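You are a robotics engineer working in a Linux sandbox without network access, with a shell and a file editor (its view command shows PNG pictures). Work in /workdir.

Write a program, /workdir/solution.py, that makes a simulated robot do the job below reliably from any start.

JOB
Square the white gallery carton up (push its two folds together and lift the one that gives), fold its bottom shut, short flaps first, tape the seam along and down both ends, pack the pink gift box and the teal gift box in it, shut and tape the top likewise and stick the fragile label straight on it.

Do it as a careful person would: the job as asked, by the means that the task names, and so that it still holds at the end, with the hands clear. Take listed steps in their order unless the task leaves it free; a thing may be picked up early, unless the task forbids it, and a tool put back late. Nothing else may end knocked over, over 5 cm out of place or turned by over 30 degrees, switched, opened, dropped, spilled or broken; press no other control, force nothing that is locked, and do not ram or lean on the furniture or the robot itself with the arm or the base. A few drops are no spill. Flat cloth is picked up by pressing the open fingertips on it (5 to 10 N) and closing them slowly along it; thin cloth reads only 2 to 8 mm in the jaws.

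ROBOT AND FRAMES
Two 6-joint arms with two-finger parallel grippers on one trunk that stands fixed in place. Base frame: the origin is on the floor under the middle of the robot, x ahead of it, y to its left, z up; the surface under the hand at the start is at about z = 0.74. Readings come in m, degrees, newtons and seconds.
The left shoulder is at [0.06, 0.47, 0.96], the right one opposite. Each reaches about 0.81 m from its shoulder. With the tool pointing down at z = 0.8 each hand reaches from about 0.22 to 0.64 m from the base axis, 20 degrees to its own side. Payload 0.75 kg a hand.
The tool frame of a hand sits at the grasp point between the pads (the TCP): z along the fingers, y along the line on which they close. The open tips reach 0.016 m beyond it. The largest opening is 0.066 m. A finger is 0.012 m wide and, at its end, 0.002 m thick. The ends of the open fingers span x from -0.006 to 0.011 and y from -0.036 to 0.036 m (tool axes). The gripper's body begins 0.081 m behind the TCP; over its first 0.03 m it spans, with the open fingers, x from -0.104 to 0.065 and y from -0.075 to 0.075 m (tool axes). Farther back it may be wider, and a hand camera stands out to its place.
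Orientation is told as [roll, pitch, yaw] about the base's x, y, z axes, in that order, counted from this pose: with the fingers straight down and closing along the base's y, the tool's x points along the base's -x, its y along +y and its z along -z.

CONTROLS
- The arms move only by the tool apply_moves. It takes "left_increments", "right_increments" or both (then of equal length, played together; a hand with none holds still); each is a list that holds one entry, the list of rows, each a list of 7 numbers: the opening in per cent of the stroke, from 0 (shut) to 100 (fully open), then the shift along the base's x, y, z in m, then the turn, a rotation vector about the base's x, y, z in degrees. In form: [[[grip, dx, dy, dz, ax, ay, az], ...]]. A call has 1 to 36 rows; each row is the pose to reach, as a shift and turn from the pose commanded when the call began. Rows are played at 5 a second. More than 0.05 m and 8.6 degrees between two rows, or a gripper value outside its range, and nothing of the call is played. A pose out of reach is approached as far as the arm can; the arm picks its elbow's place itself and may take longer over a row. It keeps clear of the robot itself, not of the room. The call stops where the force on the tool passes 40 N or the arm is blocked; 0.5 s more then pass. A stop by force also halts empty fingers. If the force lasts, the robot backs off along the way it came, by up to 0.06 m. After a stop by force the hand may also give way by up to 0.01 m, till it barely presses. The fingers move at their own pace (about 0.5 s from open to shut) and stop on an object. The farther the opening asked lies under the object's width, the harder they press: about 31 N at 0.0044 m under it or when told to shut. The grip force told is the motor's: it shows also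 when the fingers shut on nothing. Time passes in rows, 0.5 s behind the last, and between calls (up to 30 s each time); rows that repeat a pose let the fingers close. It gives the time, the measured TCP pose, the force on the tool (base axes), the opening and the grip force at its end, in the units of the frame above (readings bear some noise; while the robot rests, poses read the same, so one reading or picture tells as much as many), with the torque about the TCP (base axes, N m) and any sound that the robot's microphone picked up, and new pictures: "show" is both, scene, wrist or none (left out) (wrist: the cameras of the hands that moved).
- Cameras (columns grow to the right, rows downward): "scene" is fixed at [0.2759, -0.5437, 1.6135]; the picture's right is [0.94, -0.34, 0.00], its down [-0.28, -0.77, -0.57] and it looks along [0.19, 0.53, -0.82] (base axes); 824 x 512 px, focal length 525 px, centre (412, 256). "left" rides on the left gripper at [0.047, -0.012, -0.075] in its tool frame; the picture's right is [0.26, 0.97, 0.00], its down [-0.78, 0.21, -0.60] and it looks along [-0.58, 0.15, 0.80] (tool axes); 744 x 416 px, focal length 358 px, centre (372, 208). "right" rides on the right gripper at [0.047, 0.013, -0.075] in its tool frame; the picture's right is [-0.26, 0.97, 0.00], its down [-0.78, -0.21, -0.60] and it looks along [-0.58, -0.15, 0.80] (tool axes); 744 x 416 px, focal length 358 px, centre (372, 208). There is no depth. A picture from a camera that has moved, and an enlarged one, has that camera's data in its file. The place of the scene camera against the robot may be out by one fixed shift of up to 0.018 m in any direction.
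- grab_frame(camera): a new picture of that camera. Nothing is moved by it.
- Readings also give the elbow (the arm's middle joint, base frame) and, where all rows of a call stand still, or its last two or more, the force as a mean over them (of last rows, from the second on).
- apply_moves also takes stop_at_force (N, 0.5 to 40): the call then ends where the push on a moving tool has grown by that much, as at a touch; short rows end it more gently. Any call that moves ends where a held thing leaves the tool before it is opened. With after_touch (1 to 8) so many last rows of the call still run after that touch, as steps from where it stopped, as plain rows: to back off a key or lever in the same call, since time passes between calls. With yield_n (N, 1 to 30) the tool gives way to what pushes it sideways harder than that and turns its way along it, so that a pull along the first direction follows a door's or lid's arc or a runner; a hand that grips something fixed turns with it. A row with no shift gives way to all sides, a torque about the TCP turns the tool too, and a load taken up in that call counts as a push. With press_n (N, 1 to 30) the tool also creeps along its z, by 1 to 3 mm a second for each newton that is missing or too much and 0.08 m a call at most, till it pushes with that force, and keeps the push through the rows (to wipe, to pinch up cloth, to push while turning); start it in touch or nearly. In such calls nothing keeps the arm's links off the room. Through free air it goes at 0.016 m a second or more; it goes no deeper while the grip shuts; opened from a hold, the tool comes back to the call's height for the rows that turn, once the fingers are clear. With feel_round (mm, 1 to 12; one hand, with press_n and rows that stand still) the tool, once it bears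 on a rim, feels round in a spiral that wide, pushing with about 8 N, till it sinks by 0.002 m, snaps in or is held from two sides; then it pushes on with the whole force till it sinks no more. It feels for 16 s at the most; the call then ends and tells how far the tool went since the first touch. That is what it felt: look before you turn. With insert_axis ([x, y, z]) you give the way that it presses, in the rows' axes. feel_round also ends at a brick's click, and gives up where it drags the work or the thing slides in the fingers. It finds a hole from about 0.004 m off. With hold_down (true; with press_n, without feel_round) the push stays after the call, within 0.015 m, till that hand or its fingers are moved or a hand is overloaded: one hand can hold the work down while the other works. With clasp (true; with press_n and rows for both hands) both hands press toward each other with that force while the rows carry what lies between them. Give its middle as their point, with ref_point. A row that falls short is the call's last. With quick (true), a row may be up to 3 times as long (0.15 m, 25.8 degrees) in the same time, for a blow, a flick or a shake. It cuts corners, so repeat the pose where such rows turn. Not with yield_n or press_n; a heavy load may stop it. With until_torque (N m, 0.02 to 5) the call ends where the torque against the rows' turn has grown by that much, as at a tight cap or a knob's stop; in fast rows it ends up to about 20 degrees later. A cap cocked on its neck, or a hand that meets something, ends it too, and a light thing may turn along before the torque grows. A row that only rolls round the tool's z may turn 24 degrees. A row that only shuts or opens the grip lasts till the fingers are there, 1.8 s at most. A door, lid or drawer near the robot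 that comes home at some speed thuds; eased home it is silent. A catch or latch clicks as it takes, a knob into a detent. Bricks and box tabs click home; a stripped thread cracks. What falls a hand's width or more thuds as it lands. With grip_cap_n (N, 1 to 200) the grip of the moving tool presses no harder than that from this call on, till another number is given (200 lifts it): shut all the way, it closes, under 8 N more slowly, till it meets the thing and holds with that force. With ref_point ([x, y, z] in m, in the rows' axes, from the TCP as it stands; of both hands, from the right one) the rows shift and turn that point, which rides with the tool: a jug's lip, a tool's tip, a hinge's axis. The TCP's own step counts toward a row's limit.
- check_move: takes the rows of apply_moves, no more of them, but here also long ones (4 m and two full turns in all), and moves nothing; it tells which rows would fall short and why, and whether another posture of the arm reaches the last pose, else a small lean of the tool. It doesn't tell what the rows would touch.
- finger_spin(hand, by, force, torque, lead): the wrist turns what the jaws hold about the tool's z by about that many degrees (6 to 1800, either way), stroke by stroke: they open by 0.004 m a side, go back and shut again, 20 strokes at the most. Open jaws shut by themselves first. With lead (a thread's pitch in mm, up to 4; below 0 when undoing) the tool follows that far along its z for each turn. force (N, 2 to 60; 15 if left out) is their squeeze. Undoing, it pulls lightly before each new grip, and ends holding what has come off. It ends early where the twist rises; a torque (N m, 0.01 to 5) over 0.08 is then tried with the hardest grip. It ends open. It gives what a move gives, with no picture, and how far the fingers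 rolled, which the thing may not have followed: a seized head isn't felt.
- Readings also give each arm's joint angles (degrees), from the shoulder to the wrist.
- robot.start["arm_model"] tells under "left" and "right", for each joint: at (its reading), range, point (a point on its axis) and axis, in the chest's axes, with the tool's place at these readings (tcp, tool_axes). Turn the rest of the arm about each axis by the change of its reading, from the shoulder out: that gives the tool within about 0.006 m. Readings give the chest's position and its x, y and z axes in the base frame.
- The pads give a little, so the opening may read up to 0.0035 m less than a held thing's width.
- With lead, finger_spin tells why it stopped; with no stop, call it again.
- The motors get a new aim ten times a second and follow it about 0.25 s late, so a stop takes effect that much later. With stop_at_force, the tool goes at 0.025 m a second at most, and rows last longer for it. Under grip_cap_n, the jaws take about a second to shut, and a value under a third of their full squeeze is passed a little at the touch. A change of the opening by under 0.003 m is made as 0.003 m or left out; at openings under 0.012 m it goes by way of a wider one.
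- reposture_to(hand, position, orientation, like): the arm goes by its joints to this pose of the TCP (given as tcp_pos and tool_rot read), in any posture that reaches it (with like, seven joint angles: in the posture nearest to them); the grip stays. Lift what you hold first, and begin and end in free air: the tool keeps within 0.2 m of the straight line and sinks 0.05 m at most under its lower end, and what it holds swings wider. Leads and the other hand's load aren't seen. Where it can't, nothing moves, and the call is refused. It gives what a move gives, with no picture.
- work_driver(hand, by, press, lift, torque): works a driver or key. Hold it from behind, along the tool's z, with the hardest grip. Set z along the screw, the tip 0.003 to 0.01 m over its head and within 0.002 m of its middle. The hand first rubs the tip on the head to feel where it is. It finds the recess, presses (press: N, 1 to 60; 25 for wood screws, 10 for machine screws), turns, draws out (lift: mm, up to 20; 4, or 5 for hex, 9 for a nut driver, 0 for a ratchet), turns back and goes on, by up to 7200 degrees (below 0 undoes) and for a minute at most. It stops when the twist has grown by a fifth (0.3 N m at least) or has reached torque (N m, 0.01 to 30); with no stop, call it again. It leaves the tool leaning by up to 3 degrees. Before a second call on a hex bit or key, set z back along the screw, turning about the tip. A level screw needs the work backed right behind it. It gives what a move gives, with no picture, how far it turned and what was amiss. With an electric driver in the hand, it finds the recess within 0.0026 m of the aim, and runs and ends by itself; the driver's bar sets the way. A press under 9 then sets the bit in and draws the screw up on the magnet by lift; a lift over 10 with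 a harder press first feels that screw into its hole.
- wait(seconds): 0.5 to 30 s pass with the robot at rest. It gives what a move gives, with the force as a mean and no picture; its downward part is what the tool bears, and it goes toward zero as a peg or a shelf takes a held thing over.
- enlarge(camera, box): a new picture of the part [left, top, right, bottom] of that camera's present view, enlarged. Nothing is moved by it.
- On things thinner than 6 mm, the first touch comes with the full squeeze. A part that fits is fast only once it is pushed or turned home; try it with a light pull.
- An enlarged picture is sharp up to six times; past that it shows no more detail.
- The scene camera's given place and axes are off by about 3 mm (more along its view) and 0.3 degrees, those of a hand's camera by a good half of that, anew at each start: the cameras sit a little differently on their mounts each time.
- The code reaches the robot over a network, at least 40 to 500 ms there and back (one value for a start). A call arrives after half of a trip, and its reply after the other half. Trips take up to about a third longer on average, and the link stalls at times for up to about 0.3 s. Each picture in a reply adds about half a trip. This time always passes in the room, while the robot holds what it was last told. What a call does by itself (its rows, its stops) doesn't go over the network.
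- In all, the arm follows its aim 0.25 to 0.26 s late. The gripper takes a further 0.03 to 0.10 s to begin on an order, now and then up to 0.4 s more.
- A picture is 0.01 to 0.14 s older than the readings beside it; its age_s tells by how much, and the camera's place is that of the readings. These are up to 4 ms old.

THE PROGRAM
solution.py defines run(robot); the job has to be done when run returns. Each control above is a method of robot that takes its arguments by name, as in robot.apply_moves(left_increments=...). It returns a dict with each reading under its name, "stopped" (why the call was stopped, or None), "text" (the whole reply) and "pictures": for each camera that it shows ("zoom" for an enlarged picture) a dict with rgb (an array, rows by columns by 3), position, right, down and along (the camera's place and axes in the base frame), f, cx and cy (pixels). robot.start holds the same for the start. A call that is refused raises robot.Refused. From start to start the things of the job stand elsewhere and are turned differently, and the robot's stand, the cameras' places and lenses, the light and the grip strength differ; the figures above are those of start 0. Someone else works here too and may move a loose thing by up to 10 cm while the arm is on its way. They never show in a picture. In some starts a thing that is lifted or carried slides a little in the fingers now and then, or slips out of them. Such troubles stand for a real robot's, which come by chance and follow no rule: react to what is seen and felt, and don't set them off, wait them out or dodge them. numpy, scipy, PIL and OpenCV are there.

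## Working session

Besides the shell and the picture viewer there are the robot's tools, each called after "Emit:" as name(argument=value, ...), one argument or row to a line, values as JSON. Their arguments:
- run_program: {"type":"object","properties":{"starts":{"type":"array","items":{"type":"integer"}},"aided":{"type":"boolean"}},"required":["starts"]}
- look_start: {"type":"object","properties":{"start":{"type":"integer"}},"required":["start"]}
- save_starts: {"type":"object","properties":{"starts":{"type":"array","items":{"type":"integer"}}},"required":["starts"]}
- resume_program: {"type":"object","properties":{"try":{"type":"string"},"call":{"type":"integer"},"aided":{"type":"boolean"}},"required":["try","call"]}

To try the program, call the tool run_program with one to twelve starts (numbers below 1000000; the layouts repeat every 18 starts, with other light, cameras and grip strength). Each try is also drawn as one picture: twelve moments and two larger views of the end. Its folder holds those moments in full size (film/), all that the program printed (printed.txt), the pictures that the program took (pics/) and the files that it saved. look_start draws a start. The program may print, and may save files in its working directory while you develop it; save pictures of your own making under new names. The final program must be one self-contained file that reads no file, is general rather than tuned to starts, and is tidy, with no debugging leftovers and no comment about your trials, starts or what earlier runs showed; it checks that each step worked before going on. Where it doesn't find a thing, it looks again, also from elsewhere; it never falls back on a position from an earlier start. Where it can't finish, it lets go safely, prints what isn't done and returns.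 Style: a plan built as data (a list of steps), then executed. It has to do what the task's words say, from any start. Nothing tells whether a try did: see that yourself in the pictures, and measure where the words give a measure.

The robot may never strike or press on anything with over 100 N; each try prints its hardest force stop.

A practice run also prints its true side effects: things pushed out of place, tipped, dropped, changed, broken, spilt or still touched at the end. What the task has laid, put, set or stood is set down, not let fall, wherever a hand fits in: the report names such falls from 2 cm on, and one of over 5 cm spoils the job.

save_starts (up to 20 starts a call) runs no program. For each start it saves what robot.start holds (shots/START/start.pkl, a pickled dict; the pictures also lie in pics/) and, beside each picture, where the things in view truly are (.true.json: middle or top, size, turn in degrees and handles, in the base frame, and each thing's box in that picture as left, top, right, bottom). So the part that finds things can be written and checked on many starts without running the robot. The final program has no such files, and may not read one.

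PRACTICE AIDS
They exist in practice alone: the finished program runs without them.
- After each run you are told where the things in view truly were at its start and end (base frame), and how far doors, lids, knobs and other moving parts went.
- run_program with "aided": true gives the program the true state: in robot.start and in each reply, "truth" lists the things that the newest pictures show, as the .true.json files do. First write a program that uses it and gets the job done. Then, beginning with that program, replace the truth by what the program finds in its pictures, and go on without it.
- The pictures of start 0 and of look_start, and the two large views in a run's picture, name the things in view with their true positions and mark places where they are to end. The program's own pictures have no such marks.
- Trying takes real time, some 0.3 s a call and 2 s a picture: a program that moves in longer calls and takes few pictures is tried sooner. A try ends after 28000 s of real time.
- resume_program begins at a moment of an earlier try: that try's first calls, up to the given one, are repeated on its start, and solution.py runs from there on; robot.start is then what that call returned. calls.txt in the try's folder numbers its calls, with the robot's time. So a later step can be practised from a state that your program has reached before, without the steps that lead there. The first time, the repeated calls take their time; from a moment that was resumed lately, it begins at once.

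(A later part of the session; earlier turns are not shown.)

```bash
cd /workdir; cat src/k_square.py src/l_turn.py src/m_fold.py dev/dev3.py
```

```text
# -------------------------------------------------------- squaring the carton

FLAT = -76    # under this skew, the carton counts as flat


class Squaring(Hands):
    """Opens the flat carton and sets it square."""

    def is_square(self):
        return abs(self.see('carton').skew) < 11

    def square_up(self):
        carton, place = self.things['carton'], self.handy_place()
        if carton.skew >= FLAT:
            with contextlib.suppress(NoPosture):
                return self.push_wall()
        elif carton.base().near(place, 0.014, 5):
            return self.lift_fold()
        try:
            self.slide(place, {'left': 0.03, 'right': 0.24})
        except NoPosture:
            self.slide(Frame(place.p, carton.base().R), {HANDS[int(carton.frame.p[1] < 0)]: 0.17})

    def handy_place(self):
        """A place for the carton's base, near its own, with the open end toward the left arm and room to unfold."""
        carton = self.things['carton']
        ys = np.clip(max(carton.base().p[1], -0.1) + vec(0, -0.02, 0.02, -0.035, 0.04, -0.05, 0.07, -0.07), -0.17, -0.02)
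        places = [Frame(vec(0.46, y, carton.base().p[2]), rz(np.interp(y, (-0.17, -0.02), (-23, -10)))) for y in ys]
        return max(places, key=lambda place: min(0.004, *(
            self.room('carton', [place @ shape.base().inverse() @ shape.frame], shape)
            for shape in (carton.sheared(-88), carton.sheared(45)))))

    def slide(self, place, spots):
        """Presses the lying carton flat and drags it; each hand's fingertip is so far from the left fold."""
        def on(base, angle, h, yaw, pitch, height=0.0):
            point = vec(-0.03 * (len(spots) - 1), LENGTH / 2 - max(0, spots[h] - WIDTH), 1.5 * CARD + height)
            return touching(base(point - rx(-angle) @ Y * min(spots[h], WIDTH)), base.R @ aimed(yaw, pitch))

        def sliding_the_carton(*option):
            base, angle = self.things['carton'].base(), self.things['carton'].skew + 90
            return [on(base, angle, *option, 0.04), on(base, angle, *option, 0.004), on(base, 0, *option), on(place, 0, *option)]

        options = self.close_in('carton', *[Way(h, sliding_the_carton, [
            (h, -yaw * self.arms[h].side, pitch) for pitch in (25, 40, 55) for yaw in (45, 20, 70)], 0.0) for h in spots])
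        carton = self.things['carton']
        base, angles = carton.base(), np.linspace(carton.skew + 90, 2, 5)
        self.move(0.008, **{o[0]: [on(base, angle, *o, 0.004) for angle in angles] for o in options})
        self.move(0.005, 2, 1, **{o[0]: [self.pressing(o[0], on(base.toward(place, t), 1, *o), -Z * 6)
                                         for t in np.linspace(0, 1, 6)] for o in options})
        self.move(0.008, **{o[0]: [self.pose(o[0]) + Z * 0.005] + [on(place, angle, *o, 0.02) for angle in angles[::-1]]
                            for o in options})
        self.things['carton'] = carton.at(place @ base.inverse() @ carton.frame)

    def scoop(self, x, angle, radius=0.127, out=0.004):
        """The right hand, with its lower finger under the wall that rises at this angle to the free fold."""
        base = self.things['carton'].base()
        point = vec(x, -LENGTH / 2, 0) + rx(-angle) @ vec(0, -radius, -out)
        return placed(base(point), base.R @ rx(45) @ DOWN, fingertip(-1))

    def lift_fold(self):
        """The left hand holds the lower layer down by the ledge that its longer flap leaves;
        the right one gets a finger under the fold that gives and swings it up toward the other."""
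        def pin(roll, y, x, z):
            base = self.things['carton'].base()
            return touching(base(x - CREASE[0] - FLAP, y, z - CARD), base.R @ aimed(0, 42, roll))

        def under(radius, z):
            return self.scoop(-0.1, 0, radius, CARD - z)

        def pinning_the_ledge(*where):
            return [pin(*where, -0.016, 0.04), pin(*where, 0, 0.005)]

        def lifting_the_fold():
            return [under(0.155, 0.04), under(0.131, 0.001), self.scoop(-0.1, 35), self.scoop(-0.1, 70)]

        _, where = self.close_in('carton', Way('right', lifting_the_fold, [()], STROKE), Way(
            'left', pinning_the_ledge, [(roll, y) for y in (-0.02, -0.005, 0.01) for roll in (90, -90)], 0.0))
        self.move(0.01, left=pin(*where, -0.015, 0.008), right=under(0.148, 0.008))
        self.settle('left', 'right')
        self.move(0.005, hold=1, left=self.pressing('left', pin(*where, -0.015, 0), -Z * 4), right=under(0.148, -0.005))
        left, right = self.tip_height('left'), self.pose('right')(fingertip(-1))[2] - TABLE_TOP
        self.move(0.004, left=pin(*where, -0.012, left + 0.006), right=under(0.146, right + 0.001))
        self.settle('left')
        self.go('left', pin(*where, 0.001, left + 0.006), 0.003, hold=1)
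        self.press('left', self.pose('left') - Z * (self.tip_height('left') - left - 0.003), -Z * 4)
        print('ledge', mm([left, right]), round((self.tip_height('left') - left) * 1000, 1))
        if not 0.0015 < self.tip_height('left') - left < 0.0052:
            raise Trouble('the finger has missed the lower flap')
        self.go('right', under(0.13, right + 0.001), 0.003)
        self.go('right', [self.scoop(-0.1, angle) for angle in range(10, 71, 10)], 0.01, hold=3)
        self.go('right', [self.scoop(-0.1, angle) for angle in range(60, 14, -5)] + [self.scoop(-0.1, 15, 0.17)], 0.01)
        self.things['carton'] = self.things['carton'].sheared(-63)
        self.lift_off('left', 0.015)
        self.go('left', pin(*where, -0.016, 0.04))

    def push_wall(self):
        """With the lower flap held down, pushes the short wall far past upright, since it springs back."""
        def pin(lean, pitch, roll, y, x=0.0, z=0.0):
            base = self.things['carton'].base()
            return touching(base(x - 0.111, y, z), base.R @ rx(-lean) @ aimed(0, pitch, roll))

        def holding_the_flap(*option):
            return [pin(*option, -0.022, 0.05), pin(*option, -0.014, 0.012), pin(*option)]

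        def pushing_the_wall():
            start = self.things['carton'].skew + 90
            return ([self.scoop(-0.02, start, 0.15, 0.02), self.scoop(-0.02, start, 0.127, 0.015)]
                    + [self.scoop(-0.02, angle) for angle in np.linspace(start, 145, 20)])

        options = [(lean, pitch, roll, y) for y in (-0.02, 0, 0.02) for lean in (0, 12) for pitch in (48, 52)
                   for roll in (0, 90, -90)]
        where, _ = self.close_in('carton', Way('left', holding_the_flap, options, 0.0),
                                 Way('right', pushing_the_wall, [()], STROKE))
        self.go('left', [pin(*where, -0.014, 0.012), pin(*where, 0, 0.008)], 0.008)
        self.press('left', pin(*where), -Z * 8)
        self.go('right', pushing_the_wall()[1:], 0.015)
        self.call('wait', seconds=4)
        self.go('right', [self.scoop(-0.02, angle) for angle in range(140, 74, -5)] + [self.scoop(-0.02, 75, 0.15, 0.04)], 0.012)
        self.things['carton'] = self.things['carton'].sheared(-5)
        self.lift_off('left', 0.012)
        self.go('left', pin(*where, -0.022, 0.05))


# --------------------------------------------------------- turning the carton

FOLDING_PLACE = Frame(vec(0.42, -0.15, 0), rz(133))    # where both hands reach all flaps and the whole seam
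FILLING_PLACE = Frame(vec(0.44, -0.27, 0), rz(115))    # where the right hand reaches into it
LID = 0.053    # the outside of the shut flaps, above the carton's middle


class Turning(Squaring):
    """Stands the carton on either end at a place of work."""

    def __init__(self, robot):
        super().__init__(robot)
        self.end = 'bottom'    # the end toward which the carton's z points

    def stands(self, end, place):
        if end != self.end:
            self.end, self.things['carton'] = end, self.things['carton'].from_other_end()
        carton = self.things['carton'] = self.see('carton').facing(place.R[:, 0])
        return carton.frame.near(place + Z * carton.frame.p[2], 0.012, 6)

    def stand(self, end, place):
        if self.things['carton'].frame.R[2, 2] < -0.7:
            self.tip_over()
        else:
            self.carry(place)

    def low_way(self, goal, clearance):
        """Frames that take the carton to the goal, just clear of the table."""
        carton = self.things['carton']
        return [carton.at(carton.frame.toward(goal, t)).on_table().frame + Z * clearance for t in np.linspace(0, 1, 9)]

    def carry(self, place):
        """Takes the carton by a flap and the wall under it, and stands it at the place."""
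        clearance = 0.002 if self.things['carton'].frame.R[2, 2] > 0.7 else 0.025

        def carrying_the_carton(side, roll, lean, turn, slant=0):
            carton = self.things['carton']
            grip = carton.wall(side) @ Frame(Z * 0.056, rx(lean) @ tool_axes(-Z, X * roll))
            held = carton.frame.inverse() @ grip
            way = [frame @ held for frame in self.low_way(place @ Frame(Z * 0, rz(turn)), clearance)]
            down = way[-1] - Z * (clearance - 0.001)
            return [backed(grip, 0.1), grip] + way + [down, backed(down, 0.1)]

        def options():
            carton = self.things['carton']
            sides = [side for side in LONG + SHORT if carton.wall(side).R[2, 0] > -0.5 and carton.flaps[side, 1] < 12]
            turns = [turn for turn in (0, 180) if self.room('carton', self.low_way(
                place @ Frame(Z * 0, rz(turn)), clearance)[2:]) > 0.005]
            return [(side, roll, lean, turn) for side in sides for lean in (0, 15, -15) for roll in (1, -1) for turn in turns]

        path = carrying_the_carton(*self.close_in('carton', Way('right', carrying_the_carton, options, 0.03))[0])
        self.go('right', path[1], 0.015)
        self.take('right', 'carton', (0.0005, 0.008))
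        self.go('right', path[2:-2], 0.015, turn=4)
        self.go('right', path[-2], 0.006)
        self.release('right', 0.03)
        self.go('right', path[-1])

    def tip_over(self):
        """Lays the carton that stands on its open flaps on a long wall, those flaps toward the robot.
        The right hand pushes a short flap aside to take the near long flap by its end."""
        opening, inward = 0.028, 0.034

        def lower():
            return self.things['carton'].from_other_end().facing(FOLDING_PLACE.R[:, 0])

        def steady(yaw, pitch, roll, height=0.0):
            frame = lower().frame
            return placed(frame(0, 0, LID + height), frame.R @ aimed(yaw, pitch, roll), TIP)

        def steadying_the_carton(*option):
            return [steady(*option, 0.04), steady(*option)]

        def at_flap(depth):
            carton = lower()
            y = carton.frame.local(carton.flap(90, -1)(0, 0, 0.04))[1]
            return placed(carton.frame(-0.1035 + depth, y, -0.096), carton.frame.R @ aimed(0, 55), LEAD)

        def way(x, y):
            turn = lower().frame.inverse() @ self.things['carton'].frame
            return self.low_way(Frame(vec(x, y, 0), rz(90) @ rx(90)) @ turn, 0.012)

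        def tipping_the_carton(x, y):
            held = self.things['carton'].frame.inverse() @ at_flap(inward)
            frames = [frame @ held for frame in way(x, y)]
            down = frames[-1] - Z * 0.012
            return [at_flap(-0.025), at_flap(0), at_flap(inward)] + frames + [down, down - Y * 0.06]

        def options():
            return [(x, y) for y in (-0.1, -0.13, -0.16) for x in (0.46, 0.48) if self.room('carton', way(x, y)) > 0.008]

        place, where = self.close_in('carton', Way('right', tipping_the_carton, options, opening), Way(
            'left', steadying_the_carton,
            [(yaw, pitch, roll) for pitch in (60, 45) for yaw in (180, 160) for roll in (0, 180)], 0.05))
        path = tipping_the_carton(*place)
        self.go('left', steady(*where, 0.004), 0.01)
        self.press('left', steady(*where), -Z * 15)
        self.go('right', path[2], 0.004, hold=1)
        self.settle('right')
        self.take('right', 'carton', (0.0005, 0.008))
        self.lift_off('left', 0.06)
        self.things['carton'] = self.carried('right')
        self.rest('left')
        self.go('right', path[3], 0.008)
        self.go('right', path[4:-2], 0.015, turn=4)
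        self.go('right', path[-2], 0.008)
        self.release('right', opening)
        self.go('right', path[-1], 0.01)
        carton = self.things['carton']
        self.things['carton'] = carton.bent({(max(SHORT, key=lambda side: -carton.wall(side).p[1]), 1): 18})


# ------------------------------------------------------------ folding flaps

SHORT_SHUT = 85    # from here on, the long flaps pass over the short ones


class Folding(Turning):
    """Folds the upper flaps. Each has to go well past its place, since the card springs back."""

    def __init__(self, robot):
        super().__init__(robot)
        self.overbend = {}    # (end, side): the angle to which that short flap was last pushed

    def expect_flaps(self, angles):
        self.things['carton'] = self.things['carton'].bent({(side, 1): angle for side, angle in angles.items()})

    def least_fold(self, sides, *hands):
        """Measures these upper flaps, whatever their angles, and gives the smaller one."""
        if not self.glance('carton', *hands):
            self.see('carton')
            self.glance('carton', *hands)
        carton = self.things['carton']
        for side in sides:
            angles = range(-6, 112 if side in SHORT else 91, 3)
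            carton = max((carton.bent({(side, 1): angle}) for angle in angles), key=lambda c: evidence(c, self.views))
        self.things['carton'] = Fit(carton.varied, carton.spread, self.views, (0.005, 0.003)).thing
        return min(self.things['carton'].flaps[side, 1] for side in sides)

    def short_flaps_shut(self):
        frame = self.see('carton').frame
        if (self.end, 0) not in self.overbend:
            return False
        self.point_camera('left', frame(0, 0, CREASE[0]), 0.26, frame.R @ unit(Z + X), 20)
        return self.least_fold(SHORT, 'left') >= SHORT_SHUT

    def fold_short_flaps(self):
        carton = self.things['carton']
        if self.end == 'bottom' and max(carton.flaps[side, 1] for side in SHORT) < 15:
            self.break_crease()
        else:
            self.squeeze_short_flaps()

    def break_crease(self):
        """Bends one short flap by a pinch; that keeps the open tube from shearing flat."""
        def pinch(side, roll, lean, angle):
            return self.things['carton'].flap(side, 1, angle) @ Frame(Z * 0.06, rx(lean) @ tool_axes(-Z, X * roll))

        def bending_a_flap(*option):
            start = self.things['carton'].flaps[option[0], 1]
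            return [pinch(*option, start) + Z * 0.05] + [pinch(*option, a) for a in np.linspace(start, 50, 6)]

        where, = self.close_in('carton', Way('right', bending_a_flap, [
            (side, roll, lean) for lean in (0, 15, -15) for side in (180, 0) for roll in (1, -1)], 0.03))
< truncated lines 290-291 >
...], 0.015)
        self.go('right', 0.0, hold=3, options={'grip_cap_n': 20})
        self.go('right', path[2:], 0.008, turn=4, hold=2)
        self.go('right', [pinch(*where, 40), pinch(*where, 28)], 0.008, turn=4)
        self.go('right', 0.03, hold=2)
        self.go('right', backed(self.aim('right'), 0.06))
        self.expect_flaps({where[0]: 26})

    def squeeze_short_flaps(self):
        """Each hand pushes its flap in with one finger, then squeezes the crease between flap and wall."""
        sides, leans = {'right': 180, 'left': 0}, {'right': 0, 'left': 16}

        def at(h, angle, roll, out=0.0):
            def course(*values):
                return np.interp(angle, [0, 30, 60, 90, 110, 135, 160, 175], values)
            carton = self.things['carton']
            wall = carton.wall(sides[h])
            pitch = course(32, 25, 15, 8, 4, 0, 0, 0) + leans[h] * course(0.5, 0.6, 0.8, 1, 1, 1, 1, 1)
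            R, opening = wall.R @ aimed(180, pitch, roll), course(50, 55, 63, 66, 65, 48, 20, 10) / 1000
            point = carton.flap(sides[h], 1, angle)(CARD / 2 + out + 0.002 * max(0, cosd(angle)), 0,
                                                    course(56, 56, 54, 50, 47, 42, 38, 36) / 1000)
            return placed(point - R[:, 0] * 0.01, R, fingertip(-np.sign(R[:, 1] @ wall.R[:, 0]), opening)), opening

        def pushing(h, angle):
            frame, opening = at(h, angle, rolls[h])
            return self.pressing(h, frame, -Z * 4 * sind(angle) * ramp(angle - start(h), 0, 20)), opening

        def start(h):
            return self.things['carton'].flaps[sides[h], 1]

        def folding_a_short_flap(h, roll):
            return ([at(h, start(h), roll, 0.02)[0] + Z * (0.04 + 0.04 * sind(start(h)))]
                    + [at(h, angle, roll)[0] for angle in np.linspace(start(h), 175, 10)])

        if max(map(start, sides)) > 45:
            del sides[max(sides, key=start)]
        rolls = dict(self.close_in('carton', *[Way(h, folding_a_short_flap, [(h, 90), (h, -90)], 0.055, (other(h),))
                                               for h in sides]))
        ends = {}
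        for h, side in sides.items():
            last = self.overbend.get((self.end, side))
            ends[h] = 163 if last is None else min(175, last + 2 * max(0, 89 - start(h)))
            self.overbend[self.end, side] = ends[h]
        self.move(0.01, **{h: at(h, start(h), rolls[h], 0.008) for h in sides})
        self.settle(*sides)
        self.move(0.006, hold=1, options={'grip_cap_n': FULL_GRIP},
                  **{h: [pushing(h, a) for a in np.linspace(start(h), ends[h], 30)] for h in sides})
        self.call('wait', seconds=9)
        self.move(0.01, hold=1, **{h: [at(h, a, rolls[h]) for a in np.linspace(ends[h], 75, 10)] for h in sides})
        self.move(**{h: self.aim(h) + Z * 0.08 for h in sides})
        self.expect_flaps({side: 88 for side in sides.values()})

    def long_flaps_folded(self):
        return self.least_fold(LONG) > 36

    def fold_long_flaps(self):
        """Both hands lay the long flaps flat; they spring half open till the tape holds them."""
        sides = {'right': 90, 'left': 270}

        def at(h, angle, roll, yaw, out=0.0):
            carton = self.things['carton']
            point = carton.flap(sides[h], 1, angle)(CARD / 2 + 0.002 + out, 0, 0.056 - 0.008 * angle / 90)
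            return placed(point, carton.wall(sides[h]).R @ aimed(180 + yaw, 55 - angle / 9, roll), TIP)

        def start(h):
            return self.things['carton'].flaps[sides[h], 1]

        def folding_a_long_flap(h, option):
            return [at(h, start(h), *option, 0.025) + Z * 0.02] + [at(h, a, *option) for a in np.linspace(start(h), 90, 7)]

        options = [(roll, yaw) for yaw in (0, 20, -20, 40, -40, 55, -55) for roll in (0, 90, -90, 180)]
        ways = dict(self.close_in('carton', *[Way(h, folding_a_long_flap, [(h, o) for o in options], 0.0, (other(h),))
                                              for h in sides]))
        self.move(0.01, **{h: at(h, start(h), *ways[h], 0.006) for h in sides})
        self.settle(*sides)
        self.move(0.006, hold=1, **{h: [at(h, a, *ways[h]) for a in np.linspace(start(h), 92, 19)] for h in sides})
        self.call('wait', seconds=6)
        self.move(0.008, **{h: [at(h, a, *ways[h]) for a in range(90, 39, -10)] + [at(h, 40, *ways[h], 0.03)] for h in sides})
        self.expect_flaps({side: 46 for side in LONG})
import os, glob, pickle, builtins, time
def print(*a):
    with open('log.txt','a') as f: f.write(' '.join(str(x) for x in a)+'\n')
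np.set_printoptions(suppress=True,linewidth=200)
class _P(pickle.Pickler):
    def reducer_override(s,o):
        if isinstance(o,type) and globals().get(o.__name__) is o and o.__module__ not in('builtins',) and not o.__module__.startswith(('numpy','scipy')): return eval,(f'__import__("builtins")._G["{o.__name__}"]',)
        return NotImplemented
builtins._G=globals()
def _get(s): d={k:v for k,v in s.__dict__.items() if k!='tints'}; d['rgb']=cv2.imencode('.jpg',s.rgb,[cv2.IMWRITE_JPEG_QUALITY,97,cv2.IMWRITE_JPEG_SAMPLING_FACTOR,cv2.IMWRITE_JPEG_SAMPLING_FACTOR_444])[1]; return d
def _set(s,d): s.__dict__.update(d); s.rgb=cv2.imdecode(d['rgb'],1)
View.__getstate__=_get; View.__setstate__=_set
def dump(o,path):
    os.makedirs(os.path.dirname(path),exist_ok=True)
    with open(path,'wb') as f: _P(f).dump(o)
def mm(v): return (np.asarray(v)*1000).round().astype(int)
NAMES={90:'front',0:'left',180:'right',270:'back'}
def true_carton(T,like=None):
    "the carton from the truth, named like the one given"
    n=max(t['n'] for k,t in T.items() if k.startswith('carton'))
    wall=max((T[k] for k in ('carton left wall','carton right wall','carton back wall') if k in T),key=lambda t:t['n'])
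    th=wall['now'] if 'back' not in wall['name'] else 180-wall['now']
    C=Carton(Frame(Z*0),th-90,{(s,e):T.get(f'carton {NAMES[s]} {w} flap',{'now':0})['now'] for s in SIDES for e,w in((1,'bottom'),(-1,'top'))},90)
    A,B=[],[]
    for s in SIDES:
        t=T.get(f'carton {NAMES[s]} wall' if s!=90 else 'carton')
        if t and t['n']==n: A.append(C.wall(s).p); B.append(t['centre'])
        if t and t['n']==n and s!=90: A.append(C.wall(s).p+Z*0.1); B.append(np.array(t['centre'])+0.1*np.array(t['axis']))
        for e,w in((1,'bottom'),(-1,'top')):
            t=T.get(f'carton {NAMES[s]} {w} flap')
            if t and t['n']==n: A+=[C.flap(s,e).p,C.flap(s,e)(0,0,0.035)]; B+=[t['pivot'],t['centre']]
    A,B=np.array(A),np.array(B); R=Rotation.align_vectors(B-B.mean(0),A-A.mean(0))[0].as_matrix()
    C=C.at(Frame(B.mean(0)-R@A.mean(0),R)); C.res=np.abs(C.frame(A)-B).max()
    if like is not None:
        if C.frame.R[:,2]@like.frame.R[:,2]<0: C=C.from_other_end()
        C=C.facing(like.frame.R[:,0])
    return C
def tell(C): return f"{mm(C.frame.p)} psi{heading(C.frame.R[:,0]):.0f} up{C.frame.R[2,2]:.2f} sk{C.skew:.0f} {[round(C.flaps[s,1]) for s in SIDES]} {[round(C.flaps[s,-1]) for s in SIDES]}".replace(', ',',')
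def differ(C,T): return f"d{mm(C.frame.p-T.frame.p)} r{rotvec(C.frame.R@T.frame.R.T).round().astype(int)} sk{C.skew-T.skew:.0f} {[round(C.flaps[s,1]-T.flaps[s,1]) for s in SIDES]} {[round(C.flaps[s,-1]-T.flaps[s,-1]) for s in SIDES]}".replace(', ',',')
TRUE={'gun':'red tape gun','feeder':'fragile label','label':'fragile label'}
def compare(name,thing,T):
    try:
        if name=='carton': t=true_carton(T,thing); return 'T'+tell(t)+' | '+differ(thing,t)
        t=T[TRUE.get(name,name)]; c=thing.frame(0,0,GIFT[2]/2 if name in GIFTS else 0)
        return f"T{mm(t['centre'])} yaw{t.get('yaw')} tilt{t.get('tilt')} d{mm(c-t['centre'])} dyaw{wrap(heading(thing.frame.R[:,0])-t.get('yaw',0),90):.1f}"
    except Exception as e: return 'no truth '+tell(thing) if name=='carton' else 'no truth '+str(mm(thing.frame.p))
_Base=globals().get('Job',Eyes)
class Dev(_Base):
    def __init__(s,robot):
        super().__init__(robot); s.n=0; s.truth={}; s.t0=time.time(); s.dry=type(robot).__name__=='R'
        if not s.dry and robot.start['time']>1:
            best=(9e9,)
            for f in sorted(glob.glob('/workdir/runs/*/st/index.txt'))[::-1]:
                for l in open(f):
                    x=np.array(l.split(),float); best=min(best,(round(np.abs(x[1:]-s.key()).sum(),4),-int(f.split('/')[3][:3]),f[:-9]+f'{int(x[0])}.pkl'))
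            print('resumed',best); d=pickle.load(open(best[2],'rb')); [d.pop(k,0) for k in('dry','t0')]; s.__dict__.update(d)
        s.note(robot.start)
    def note(s,r):
        for t in r.get('truth') or []: s.truth[t['name'].replace('white gallery ','')]={**t,'n':s.n}
    def save(s):
        if s.dry: return
        d={k:v for k,v in s.__dict__.items() if k not in('robot','views','move')}; d['reading']={k:v for k,v in s.reading.items() if k!='pictures'}; dump(d,f'st/{s.n}.pkl')
        open('st/index.txt','a').write(' '.join(map(str,[s.n,*s.key()]))+'\n')
    def key(s): return np.r_[s.reading['time']/100,s.reading['left_tcp_pos'],s.reading['right_tcp_pos']]
    def call(s,name,**k):
        r=super().call(name,**k); s.n+=1; s.note(r)
        extra=[l for l in r.get('text','').split('\n') if l and not l.startswith(('time','left_','right_','chest','left joints','right joints','stopped in','stops so far'))]
        if extra and name not in('grab_frame','enlarge'): print('  TEXT',s.n,str(extra)[:150])
        if r.get('stopped'): print('  STOP',s.n,r['stopped'][:110])
        return r
    def picture(s,camera,name=None,points=None):
        v=super().picture(camera,name,points)
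        if not s.dry: dump(dict(view=v,name=name,camera=camera,truth=s.truth,things=s.things,pose={h:s.pose(h) for h in HANDS}),f'v/{s.n:04}.pkl')
        return v
    def match(s,thing,views):
        f=super().match(thing,views); s.lastfit=f'{len(views)}v b{f.borne:.2f} s{f.slack[:3].max():.2f}'
        if not f.sure(): print('   unsure',s.n,s.lastfit)
        return f
    def adopt(s,name,views):
        if name=='carton' and globals().get('CHEAT'):
            t=s.match(s.things[name],views).thing; T=true_carton(s.truth,t); T=T.at(T.frame+s.gauge)
            bad=not t.frame.near(T.frame,0.004,2.5) or abs(t.skew-T.skew)>3 or max(abs(t.flaps[x,1]-T.flaps[x,1]) for x in SIDES)>6
            print(f'  see {s.n}',s.lastfit,'CHEAT' if bad else '','T'+tell(T),'|',differ(t,T)); s.things[name]=T if bad else t; return True
        r=super().adopt(name,views); print(f'  see {s.n} {name[:6]}',s.lastfit,compare(name,s.things[name],s.truth)); return r
    def least_fold(s,sides,*hands):
        r=super().least_fold(sides,*hands); print(f'  fold {s.n}',compare('carton',s.things['carton'],s.truth)); return r
    def see_gun(s):
        super().see_gun(); G=s.held['right'].grip; f=s.pose('right')@G.inverse(); t=s.truth.get('red tape gun')
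        print(f'  gun {s.n}',mm(G.p),rotvec(G.R@GUN_SUNK.R.T).round(1),t and mm(f.p-t['centre']))
    def roll(s,*frames):
        for f in frames:
            super().roll(f)
            if globals().get('GUN') and not s.dry: s.picture('scene','trace',s.things['carton'].edges()[0]+Z*0.05); gun_state(s,s.things['carton'].level())
    def tape_near_wall(s,p): s.save(); print(f"== near wall @{s.n} t{s.reading['time']:.1f}"); super().tape_near_wall(p)
    def find_things(s):
        c=s.things['carton']; s.gauge=(c.frame.p-true_carton(s.truth).frame.p)*vec(1,1,0) if s.truth else 0*Z; print('gauge',mm(s.gauge)); super().find_things()
    def search(s,name,thing):
        super().search(name,thing); print(f'  search {s.n} {name[:6]}',compare(name,s.things[name],s.truth))
    def approach(s,h,path,*a,**k):
        o=super().approach(h,path,*a,**k)
        if not s.dry: print('  ',s.n,h[0],path.__name__,[x for x in o if not isinstance(x,Frame)])
        return o
    def recover(s,trouble=None):
        import traceback
        if trouble: print('   at',s.n,[f'{f.name}:{f.lineno}' for f in traceback.extract_tb(trouble.__traceback__)][2:])
        s.troubles=getattr(s,'troubles',0)+1
        if s.troubles>globals().get('PATIENCE',0): raise KeyboardInterrupt
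        super().recover(trouble)
    def st(s,*hs):
        for h in hs or HANDS:
            print(f"  [{s.n}] t={s.reading['time']:.0f} {h[0]} p{s.pose(h).p.round(4)} e{mm(s.pose(h).p-s.aim(h).p)} F{s.force(h)} w{s.width(h)} g{s.reading[h+'_gripper_force']}")
def why(g,h,frames,opening,ignore=(),skip=2):
    "prints what limits a path"
    tool=g.tool(h,opening,skip)
    parts={'trunk':TRUNK,'table':TABLE,**{n:t.boxes() for n,t in g.things.items() if n not in ignore}}
    if other(h) not in ignore: parts['other']=arm_boxes(g.arms[other(h)],g.goal[other(h)],g.tool(other(h)))
    for q in sorted(g.arms[h].solve(frames),key=lambda q:-leeway(q).min())[:1]:
        print(' leeway',leeway(q).round().tolist(),'q4',q[:,4].round().tolist(),'q2min',q[:,2].min().round())
        if np.isfinite(q).all() and leeway(q).min()>-10:
            b=arm_boxes(g.arms[h],q,tool)
            for n,p in parts.items():
                d=b.gaps(p,0.02)
                if d.min()<0.015:
                    i=int(np.argmin(d)); k=np.argmin([Boxes(b.middle[i:i+1,j:j+1],b.axes[i:i+1,j:j+1],b.half[i:i+1,j:j+1]).gaps(p)[0] for j in range(b.middle.shape[1])])
                    print('   ',n,mm(d).tolist(),'box',k,'of',b.middle.shape[1])
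def run(robot):
    g=Dev(robot)
    try: experiment(g)
    except KeyboardInterrupt: print('halted')
    except Exception as e:
        import traceback; print('TROUBLE',repr(e),[f'{f.name}:{f.lineno}' for f in traceback.extract_tb(e.__traceback__)][1:])
    g.save(); print('end call',g.n,'real',round(time.time()-g.t0),'cpu',round(time.process_time()))
def trace(g,stop=99,cams=('scene',),hs=HANDS):
    "after each move: a picture, the true carton and the hands"
    mv=g.move; n=[0]
    def move(*a,**k):
        mv(*a,**k); n[0]+=1
        import inspect; f=[x for x in inspect.stack()[1:] if x.function not in('go','press','move','lift_off')][0]
        for c in cams: g.picture(c,'trace',(g.things.get('carton') or g.carried('right')).edges()[0] if c=='scene' else None)
        try: t=tell(true_carton(g.truth,g.things.get('carton')))
        except Exception: t=''
        print(f' trace {g.n} {f.function}:{f.lineno}',t); g.st(*[h for h in hs if h in k])
        if n[0]>=stop: del g.move; raise KeyboardInterrupt
    g.move=move
def true_gun(g):
    t=g.truth['red tape gun']; G=g.pose('right')@g.held['right'].grip.inverse(); c,hp=np.array(t['centre']),np.array(t['handles'][0])
    return Frame(c,spin(np.degrees(np.cross(unit(G.R@vec(-0.0935,-0.017,0)),unit(hp-c))))@G.R)
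def gun_state(g,F,tag=''):
    G=true_gun(g); grip=g.held['right'].grip; N=g.pose('right')@grip.inverse(); D=true_carton(g.truth,g.things['carton'])
    print(f' {g.n} {tag} carton',mm(F.local(D.frame.p)),'roller',mm(F.local(G(GUN_ROLLER))),'read',mm(F.local(N(GUN_ROLLER))),'turn',rotvec(N.R.T@G.R).round(1),'eff',(g.effort('right',grip.local(GUN_ROLLER))@F.R).round(1),'w',g.width('right'))
```

```bash
cd /workdir; cat src/n_tape.py src/o_pack.py src/p_job.py
```

```text
# ------------------------------------------------------------------- taping

GUN_GRIP = vec(-0.042, -0.017, 0)
GUN_SLANTS = [(lean, pitch) for lean in (0, 7, -7) for pitch in (35, 44, 27, 19, 10)]    # of the hand that takes it
GUN_SUNK = Frame(GUN_GRIP, aimed(0, 54, 180))    # lifted, the gun sinks till its handle meets the hand
GUN_TWISTED = 0.0255    # the opening of the fingers
TRAILING = 18    # with this lean the roller follows the hand like a caster
GUN_PARKED = -0.54    # no farther left than this, it is clear of the carton's way
OVER_END, OVER_TOP = LENGTH / 2 + CARD + ROLLER_RADIUS, LID + ROLLER_RADIUS    # the roller's axis, in touch


class Taping(Folding):
    """Runs a strip up the far end wall, along the seam and down the near end wall."""

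    def __init__(self, robot):
        super().__init__(robot)
        self.gun_home = None
        self.strips = {'bottom': 0, 'top': 0}    # each further strip is pressed on harder

    def take_gun(self):
        def taking_the_gun(lean, pitch):
            grip = self.things['gun'].frame @ Frame(GUN_GRIP, rx(lean) @ aimed(0, pitch, 180))
            return [backed(grip, 0.07), grip, grip + Z * 0.06, grip + Z * 0.15]

        path = taking_the_gun(*self.close_in('gun', Way('right', taking_the_gun, GUN_SLANTS, STROKE))[0])
        self.gun_home = self.gun_home or self.things['gun'].frame
        self.go('right', path[1], 0.015)
        self.settle('right')
        self.take('right', 'gun', (0.016, 0.025), 16)
        self.go('right', path[2:], 0.012)
        self.go('right', 0.0, hold=2, options={'grip_cap_n': FULL_GRIP})
        self.hold('right', 'gun', self.held['right'].thing, GUN_SUNK)

    def see_gun(self):
        """Measures how the gun sits in the hand."""
        _, gun, grip = self.held['right']
        points, pose = self.carried('right').edges()[0], self.pose('right')
        views = [self.picture(camera, 'gun', points) for camera in ('scene', 'left')]
        for swing in (0, -10, 10, -20):
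            fit = Fit(lambda p: gun.at(pose @ Frame(p[:3], spin(p[3:] + Y * swing)) @ grip.inverse()),
                      (0.005, 0.001, 0.005, 1, 5, 1), views)
            if fit.borne > 0.6:
                return self.hold('right', 'gun', gun, fit.thing.frame.inverse() @ pose)
        raise Trouble('the gun was not seen in the hand')

    def lay_gun(self, place):
        """The nose touches down first, and the handle turns level in the fingers."""
        def laying_the_gun(lean, pitch):
            grip = place @ Frame(self.held['right'].grip.p * vec(1, 1, 0), rx(lean) @ aimed(0, pitch, 180))
            return [grip + Z * 0.15, grip + Z * 0.06, grip + Z * 0.002, backed(grip, 0.07)]

        path = laying_the_gun(*self.approach('right', laying_the_gun, GUN_SLANTS, None, ('table',)))
        self.go('right', path[1:3], 0.008, hold=2, options={'grip_cap_n': 16})
        self.release('right', STROKE, place)
        self.go('right', path[3])

    def gun_is_home(self):
        return self.see('gun').frame.near(self.gun_home, 0.025, 12)

    def return_gun(self):
        self.take_gun()
        self.lay_gun(self.gun_home)

    def is_taped(self):
        """Each short piece of the strip has to show in some view; the tape's gloss can hide it from one."""
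        if not self.strips[self.end]:
            return False
        frame = self.see('carton').level()
        pieces = ([frame @ Frame(vec(x, 0, LID)) for x in np.linspace(-0.094, 0.094, 12)]
                  + [frame @ Frame(vec(way * (LENGTH / 2 + CARD), 0, z), ry(90 * way))
                     for way in (-1, 1) for z in (0.008, 0.025, 0.041)])
        points = np.array([piece(grid((-0.003, 0.003), (-0.015, 0.015), 0.006)) for piece in pieces])
        taped = np.zeros(len(pieces), bool)
        for camera, way in (('scene', 0), ('right', -1), ('left', 1)):
            if camera == 'scene':
                view = self.picture(camera, 'carton', points.reshape(-1, 3))
            else:
                view = self.look(camera, 'carton', frame(0.08 * way, 0, 0.04), 0.24, frame.R @ unit(Z + X * way), 20)
                self.rest(camera)
            facing = np.array([unit(view.frame.p - piece.p) @ piece.R[:, 2] > 0.35 for piece in pieces])
            shown = view.shows(points.reshape(-1, 3)).reshape(points.shape[:2])
            taped |= facing & ((shown * view.likeness('tape', view.project(points))).mean(1) > 0.7)
            print('tape', camera, ''.join('#' if t else '.' for t in taped))
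            if taped[:12].sum() < 4:
                self.least_fold(LONG)
                break
        return taped.all()

    def tape(self):
        def hold(roll, pitch, height=0.0):
            frame = self.things['carton'].frame
            return placed(frame(0.066, 0, LID + height), frame.R @ aimed(180, pitch, roll), TIP)

        def holding_the_flaps(*option):
            return [hold(*option, height) for height in (0.075, 0.03, 0)]

        self.take_gun()
        self.rest('right')
        where, = self.close_in('carton', Way('left', holding_the_flaps, [
            (roll, pitch) for pitch in (45, 55) for roll in (0, 180)], STROKE))
        self.go('left', [hold(*where, 0.04), hold(*where, 0.015)], 0.005)
        self.press('left', hold(*where), -Z * 14)
        if abs(self.things['carton'].frame.local(self.pose('left')(TIP))[2] - LID) > 0.008:
            raise Trouble('the long flaps are not held down')
        self.expect_flaps({side: 90 for side in LONG})
        self.glance('carton', 'left')
        self.strips[self.end] += 1
        for leg in (self.tape_far_wall, self.tape_seam, self.tape_near_wall):
            leg(min(1.5, 0.8 + 0.2 * self.strips[self.end]))
        self.lift_off('left', 0.06)
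        self.rest('left')
        home = self.gun_home
        self.lay_gun(home + Y * min(0, GUN_PARKED - home.p[1]) if self.end == 'bottom' else home)

    def nose(self, x, z, lean, twist=0, force=Z * 0):
        """The hand that has the gun's roller at this place of the carton, pushing with this force.
        The gun leans toward the near end; under load it twists in the fingers."""
        frame, grip = self.things['carton'].level(), self.held['right'].grip
        gun = placed(vec(x, 0, z), ry(lean) @ np.column_stack([-Z, -X, Y]), GUN_ROLLER)
        hand = frame @ gun @ grip.turned(rz(-twist), grip.p)
        return self.pressing('right', hand, frame.R @ force, grip.local(GUN_ROLLER)) if force.any() else hand

    def roll(self, *frames):
        """Moves the gun in short pieces; the fingers are forced open if it catches."""
        for frame in frames:
            self.go('right', frame, 0.004, turn=3)
            if self.width('right') > GUN_TWISTED:
                raise Trouble('the gun has caught on the carton')

    def hover(self, *place):
        """Brings the roller exactly to a place in the air."""
        self.see_gun()
        self.roll(self.nose(*place))
        self.settle('right')

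    def steepest(self, path, leans):
        """The first of these leans at which the right hand follows the path with ease."""
        ranking = self.choose('right', path, [(lean,) for lean in leans], None, ('carton', 'left'), free_start=False)
        return max((lean for score, (lean,), _ in ranking if score > min(0.4, 0.9 * ranking[0][0])), key=abs)

    def tape_far_wall(self, push):
        def starting_the_strip(lean):
            return [self.nose(-OVER_END - 0.025, 0.025, lean), self.nose(-OVER_END - 0.006, 0.002, lean),
                    self.nose(-OVER_END, 0.05, lean, 4), self.nose(-0.1, OVER_TOP, 0), self.nose(0, OVER_TOP, TRAILING)]

        lean = self.steepest(starting_the_strip, range(-58, -39, 3))
        self.approach('right', starting_the_strip, [(lean,)], None, ('carton', 'left'))
        self.hover(-OVER_END - 0.006, 0.002, lean)
        self.roll(*[self.nose(-OVER_END, z, lean, 4, X * 7 * push) for z in (0.002, 0.026, 0.05)])
        self.roll(self.nose(-OVER_END - 0.002, 0.058, lean, 4), self.nose(-OVER_END, OVER_TOP + 0.012, -25, 2),
                  self.nose(-0.1, OVER_TOP + 0.014, TRAILING))

    def tape_seam(self, push):
        """Halfway, the tape holds the flaps, and the left hand makes way."""
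        def along(*xs):
            self.roll(*[self.nose(x, top, TRAILING, 0, -Z * 10 * push) for x in xs])

        self.hover(-0.094, OVER_TOP + 0.006, TRAILING)
        self.roll(self.nose(-0.094, OVER_TOP - 0.008, TRAILING))
        roller = self.things['carton'].level().local(self.pose('right')(self.held['right'].grip.local(GUN_ROLLER)))
        top = np.clip(roller[2], OVER_TOP - 0.008, OVER_TOP + 0.004)
        along(-0.096, -0.07, -0.038, -0.005)
        steady = self.make_way()
        along(0.03, 0.065, 0.098)
        self.roll(self.nose(0.098, top + 0.01, 35))
        self.go('left', [steady + Z * 0.02, steady + Z * 0.005], 0.01)
        self.press('left', steady, -Z * 14)

    def make_way(self):
        """Takes the left hand aside, and gives the pose in which it can steady the carton later on."""
        frame = self.things['carton'].level()

        def steadying_the_carton(x, y, yaw, pitch, roll):
            steady = placed(frame(x, y, LID), frame.R @ aimed(yaw, pitch, roll), TIP)
            return [steady + Z * 0.03, steady]

        def waiting(aside, height):
            return [steady + Z * height - frame.R[:, 1] * aside]

        rest = [self.nose(*place) for place in ((0.096, OVER_TOP, TRAILING), (OVER_END, 0.05, 55), (OVER_END, 0, 55), (OVER_END, 0, 35))]
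        swept = [self.own_boxes('right', q) for q in self.arms['right'].follow([self.aim('right')] + rest, self.goal['right'])]
        self.go('left', [self.pose('left') + frame.R @ vec(x, 0, z) for x, z in ((0, 0.005), (0.02, 0.025))], 0.01)
        with self.keeping_clear(swept[1:]):
            _, where, _ = self.choose('left', steadying_the_carton, [
                (x, y, yaw, pitch, roll) for y in (-0.03, -0.04) for x in (0, -0.025) for yaw in (100, 115, 130, 145)
                for pitch in (45, 60) for roll in (0, 180, 90, -90)], 0.0, ('carton', 'right'), free_start=False)[0]
        steady = steadying_the_carton(*where)[1]
        self.approach('left', waiting, [(aside, height) for aside in (0.04, 0.06, 0.08) for height in (0.03, 0.06)], 0.0)
        return steady

    def tape_near_wall(self, push):
        """At the end the gun tips back onto its blade."""
        def ending_the_strip(lean):
            return [self.nose(OVER_END + 0.008, z, lean) for z in (OVER_TOP + 0.008, 0)]

        lean = self.steepest(ending_the_strip, range(75, 53, -3))
        self.roll(self.nose(0.105, OVER_TOP + 0.008, lean), self.nose(OVER_END + 0.008, OVER_TOP, lean))
        self.hover(OVER_END + 0.006, 0.048, lean)
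        self.roll(self.nose(OVER_END - 0.003, 0.041, lean))
        self.roll(*[self.nose(OVER_END, z, lean, twist, -X * 8 * push) for z, twist in ((0.037, 0), (0.02, -2), (0.002, -2))])
        self.roll(*[self.nose(OVER_END, 0.002, angle, 0, -X * 2) for angle in (lean, 35)])
        self.go('right', [self.nose(OVER_END + 0.03, 0.002, 30), self.nose(OVER_END + 0.03, 0.12, 20)], 0.01)


# --------------------------------------------------------- packing and label

GENTLE_GRIP = 12
FLOOR = -0.045    # the inside of the shut bottom, in the carton's frame
RELAY_PLACES = [Frame(vec(0.41, y, TABLE_TOP), rz(-55)) for y in (-0.05, -0.03, -0.07)]    # both hands reach these
LABEL_PINCH = 0.017


def gift_grip(turn, pitch, along, depth):
    return placed(rz(turn) @ vec(along, 0, GIFT[2] - depth), aimed(turn, pitch), TIP)


class Packing(Taping):
    """Puts the gift boxes crosswise on the carton's floor, and the label on its top."""

    def __init__(self, robot):
        super().__init__(robot)
        self.contents = {}    # gift box: its place along the carton
        self.label_laid = False

    def in_carton(self, name):
        return (np.abs(self.things['carton'].frame.local(self.things[name].frame.p)[:2]) < vec(LENGTH, WIDTH) / 2).all()

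    def is_packed(self, name):
        carton = self.see('carton')
        if self.in_carton(name):
            floor = carton.frame(grid((-0.09, 0.09), (-0.06, 0.06), 0.005) + Z * (FLOOR + GIFT[2]))
            view = self.look('right', name, floor.mean(0), 0.3, Z, 15)
            self.rest('right')
            share = view.likeness(self.things[name].colour, view.project(floor)[None]).mean()
            print('share', name, round(share, 2))
            if share > 0.08:
                fit = self.match(self.things[name], [view])
                box = self.things.pop(name)
                self.contents[name] = carton.frame.local((fit.thing if fit.sure() else box).frame.p)[0]
                return True
        self.see(name)
        return False

    def pack(self, name):
        try:
            self.put_in(name)
        except NoPosture:
            if self.held:
                raise
            self.relay(name)

    def take_gift(self, h, name, above, grip):
        self.go(h, above.toward(grip, 0.55))
        self.settle(h)
        self.go(h, grip, 0.01)
        self.take(h, name, (GIFT[1] - 0.006, GIFT[1] + 0.003), GENTLE_GRIP)

    def relay(self, name):
        """Moves a gift box to where the right hand can take it."""
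        def relaying_a_box(turn, pitch, along, place):
            grip = gift_grip(turn, pitch, along, 0.02)
            here, there = self.things[name].frame @ grip, place @ Frame(Z * 0, rz(-turn)) @ grip
            return [here + Z * 0.06, here, here + Z * 0.045, there + Z * 0.045, there + Z * 0.001, there + Z * 0.06]

        def options():
            return [(turn, pitch, along, place) for place in RELAY_PLACES if self.room(name, [place]) > 0.012
                    for along in (0, -0.02, 0.02, -0.04, 0.04) for pitch in (20, 10, 30, 40) for turn in (0, 180)]

        h = 'left' if self.things[name].frame.p[1] > -0.12 else 'right'
        path = relaying_a_box(*self.close_in(name, Way(h, relaying_a_box, options, STROKE))[0])
        self.take_gift(h, name, *path[:2])
        self.go(h, path[2:4])
        self.go(h, path[4], 0.008)
        self.release(h, STROKE)
        self.go(h, path[5])

    def put_in(self, name):
        """The first box goes toward the end whose flap stands straighter, the second one beside it."""
        carton = self.things['carton']
        if self.contents:
            first, = self.contents.values()
            x = first - np.sign(first) * (GIFT[1] + 0.01)
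        else:
            x = -0.042 if carton.flaps[0, 1] > carton.flaps[180, 1] else 0.042

        def inside(turn, x, height):
            return carton.frame @ Frame(vec(x, 0, FLOOR + height), ry(-310 * x) @ rz(-90 - turn))

        def packing_a_box(turn):
            grip = gift_grip(turn, 23, 0.035, 0.013)
            here = self.things[name].frame @ grip
            way = [inside(turn, *place) @ grip for place in ((0, 0.19), (0, 0.05), (x, 0.045), (x, 0.008 + abs(x) / 7))]
            return [here + Z * 0.06, here, here + Z * 0.2] + way

        (turn,), = self.close_in(name, Way('right', packing_a_box, [(0,), (180,)], STROKE, ('carton',)))
        path = packing_a_box(turn)
        self.take_gift('right', name, *path[:2])
        self.go('right', path[2:4])
        self.settle('right')
        self.go('right', path[4], 0.01)
        self.go('right', path[5:], 0.005, turn=2)
        self.release('right', 0.062, carton.frame @ Frame(vec(x, 0, FLOOR), rz(-90 - turn)))
        self.go('right', path[5:2:-1], 0.01)

    def label_place(self):
        """On the front flap, along the seam."""
        carton = self.things['carton']
        return carton.level() @ Frame(vec(0, 0.028 * sind(carton.front), LID), rz(180))

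    def is_labelled(self):
        self.see('carton')
        if not self.label_laid:
            return False
        place = self.label_place()
        self.things['label'] = Thing(place + Z * 0.0015, LABEL_SHAPE, 'red', LABEL_BAND)
        return self.see('label').frame.near(place, 0.03, 10)

    def stick_label(self):
        """Takes the label by the end that stands out of its feeder, lets the other end touch down and
        lowers it in an arc; then dabs it down."""
        def pinch(roll, out=0.0):
            frame = self.things['feeder'].frame
            return placed(frame(LABEL_PINCH - LABEL_END - out, 0, 0), frame.R @ aimed(0, 80, roll), TIP)

        def lay(roll, angle):
            place = self.label_place()
            point = X * LABEL_END + ry(angle) @ X * (LABEL_PINCH - 2 * LABEL_END + 0.001)
            return placed(place(point), place.R @ aimed(0, 65, roll), TIP)

        def taking_the_label(roll):
            return [pinch(roll, 0.05), pinch(roll), pinch(roll, 0.04) + Z * 0.05]

        def laying_the_label(roll):
            return [lay(roll, 39) + Z * 0.05, lay(roll, 39), lay(roll, 5), lay(roll, 5) - self.label_place().R[:, 0] * 0.035]

        def dab(yaw, pitch, roll, x, height=0.0):
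            place = self.label_place()
            return touching(place(x, 0, height), place.R @ aimed(yaw, pitch, roll))

        def dabbing_the_label(*option):
            return [dab(*option, 0.04, 0.03), dab(*option, 0.04), dab(*option, -0.048)]

        if self.label_laid:
            raise Trouble('the label does not lie straight on the carton')
        if 'left' not in self.held:
            rolls = [option for _, option, _ in self.choose('left', laying_the_label, [(90,), (-90,)], 0.008, ('carton',))]
            (roll,), = self.close_in('feeder', Way('left', taking_the_label, rolls, 0.024))
            self.go('left', pinch(roll), 0.01)
            self.settle('left')
            self.go('left', 0.0, hold=3, options={'grip_cap_n': FULL_GRIP})
            label = Thing(self.things['feeder'].frame, LABEL_SHAPE)
            self.hold('left', 'label', label, label.frame.inverse() @ self.aim('left'))
            self.go('left', pinch(roll, 0.01) + Z * 0.01, 0.004)
            self.go('left', [pinch(roll, 0.04) + Z * 0.05, pinch(roll, 0.04) + Z * 0.1], 0.008)
        roll = 90 * np.sign(self.held['left'].grip.R[2, 1] * aimed(0, 80, 90)[2, 1])
        self.approach('left', laying_the_label, [(roll,)], None, ('carton',))
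        self.glance('carton', 'left')
        self.go('left', lay(roll, 39) + Z * 0.012, 0.01)
        self.settle('left')
        self.go('left', [lay(roll, angle) for angle in (39, 34, 28, 22, 16, 10)], 0.004)
        self.settle('left', tries=1)
        self.go('left', lay(roll, 5), 0.004)
        self.label_laid = True
        self.release('left', 0.008, self.label_place())
        self.go('left', [lay(roll, 5) + self.label_place().R @ vec(-back, 0, up)
                         for back, up in ((0.012, 0), (0.035, 0.003), (0.045, 0.03))], 0.003)
        where = self.approach('left', dabbing_the_label, [
            (yaw, pitch, turn) for pitch in (55, 65) for yaw in (0, -15) for turn in (0, 180, 90, -90)], 0.0, ('carton', 'label'))
        for x in (0.04, 0.01, -0.02, -0.048):
            self.go('left', [dab(*where, x, 0.018), dab(*where, x, 0.004), self.pressing('left', dab(*where, x), -Z * 6),
                             dab(*where, x, 0.018)], 0.004)


# ------------------------------------------------------------------ the job

class Job(Packing):
    def __init__(self, robot):
        super().__init__(robot)
        self.calibrated = False
        self.things['clutter'] = Thing(Frame(Z * TABLE_TOP), CLUTTER_SHAPE)

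    def is_calibrated(self):
        return self.calibrated

    def get_bearings(self):
        self.overview = self.view('scene', self.robot.start['pictures']['scene'])
        for h in HANDS:
            self.repose(h, self.q(h))
        self.find_flat_carton()
        self.calibrated = self.calibrate()

    def all_found(self):
        return 'clutter' not in self.things

    def find_things(self):
        wanted = {name: Thing(Frame(Z * TABLE_TOP), GIFT_SHAPE, name.split()[0], GIFT_LID) for name in GIFTS}
        wanted['gun'] = Gun(Frame(Z * 0)).on_table()
        wanted['feeder'] = Thing(Frame(Z * 0), FEEDER_SHAPE, 'grey').on_table()
        for name, thing in wanted.items():
            if name not in self.things:
                self.search(name, thing)
        del self.things['clutter']

    def recover(self, trouble=None):
        """Gets the hands clear and sets down what they hold, except the label while there is hope for it."""
        for h in HANDS:
            if h in self.held and isinstance(trouble, Slipped):
                self.release(h, self.opening[h])
            elif h in self.held and self.held[h].name == 'carton':
                self.go(h, self.aim(h) - Z * (self.carried(h).boxes().lowest() - TABLE_TOP), 0.008)
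                self.release(h, 0.03)
        for h in HANDS:
            self.withdraw(h)
        for h, held in list(self.held.items()):
            if held.name == 'gun':
                self.lay_gun(held.thing.frame)
            elif held.name != 'label' or trouble is None:
                self.put_down(h, held.thing.frame)
            self.rest(h)

    def achieve(self, step):
        """Checks, acts and checks again, till the step's aim is met or its attempts are used up."""
        for attempt in range(step.attempts + 1):
            try:
                if step.check(self, *step.arguments):
                    return True
                if attempt < step.attempts:
                    step.act(self, *step.arguments)
                    for h in HANDS:
                        self.withdraw(h)
            except Trouble as trouble:
                print(f'{step.what}: {trouble}')
                with contextlib.suppress(Trouble):
                    self.recover(trouble)
        return False


Step = namedtuple('Step', 'what check act arguments attempts', defaults=((), 4))


def shutting(end):
    return [Step(f'stand the carton with its {end} up', Job.stands, Job.stand, (end, FOLDING_PLACE), 6),
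            Step(f'fold the short flaps of the {end}', Job.short_flaps_shut, Job.fold_short_flaps, (), 6),
            Step(f'fold the long flaps of the {end}', Job.long_flaps_folded, Job.fold_long_flaps),
            Step(f'tape the {end}', Job.is_taped, Job.tape)]


PLAN = [Step('find the carton and calibrate on it', Job.is_calibrated, Job.get_bearings),
        Step('find the other things', Job.all_found, Job.find_things),
        Step('square the carton up', Job.is_square, Job.square_up, (), 10),
        *shutting('bottom'),
        Step('turn the carton over', Job.stands, Job.stand, ('top', FILLING_PLACE), 8),
        *[Step(f'pack the {name}', Job.is_packed, Job.pack, (name,), 8) for name in GIFTS],
        *shutting('top'),
        Step('put the gun back', Job.gun_is_home, Job.return_gun),
        Step('stick the label on', Job.is_labelled, Job.stick_label)]


def run(robot):
    job = Job(robot)
    for i, step in enumerate(PLAN):
        if not job.achieve(step):
            with contextlib.suppress(Trouble):
                job.recover()
            print('Not done: ' + '; '.join(later.what for later in PLAN[i:]))
            return
    print('The carton is packed, taped and labelled.')
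```

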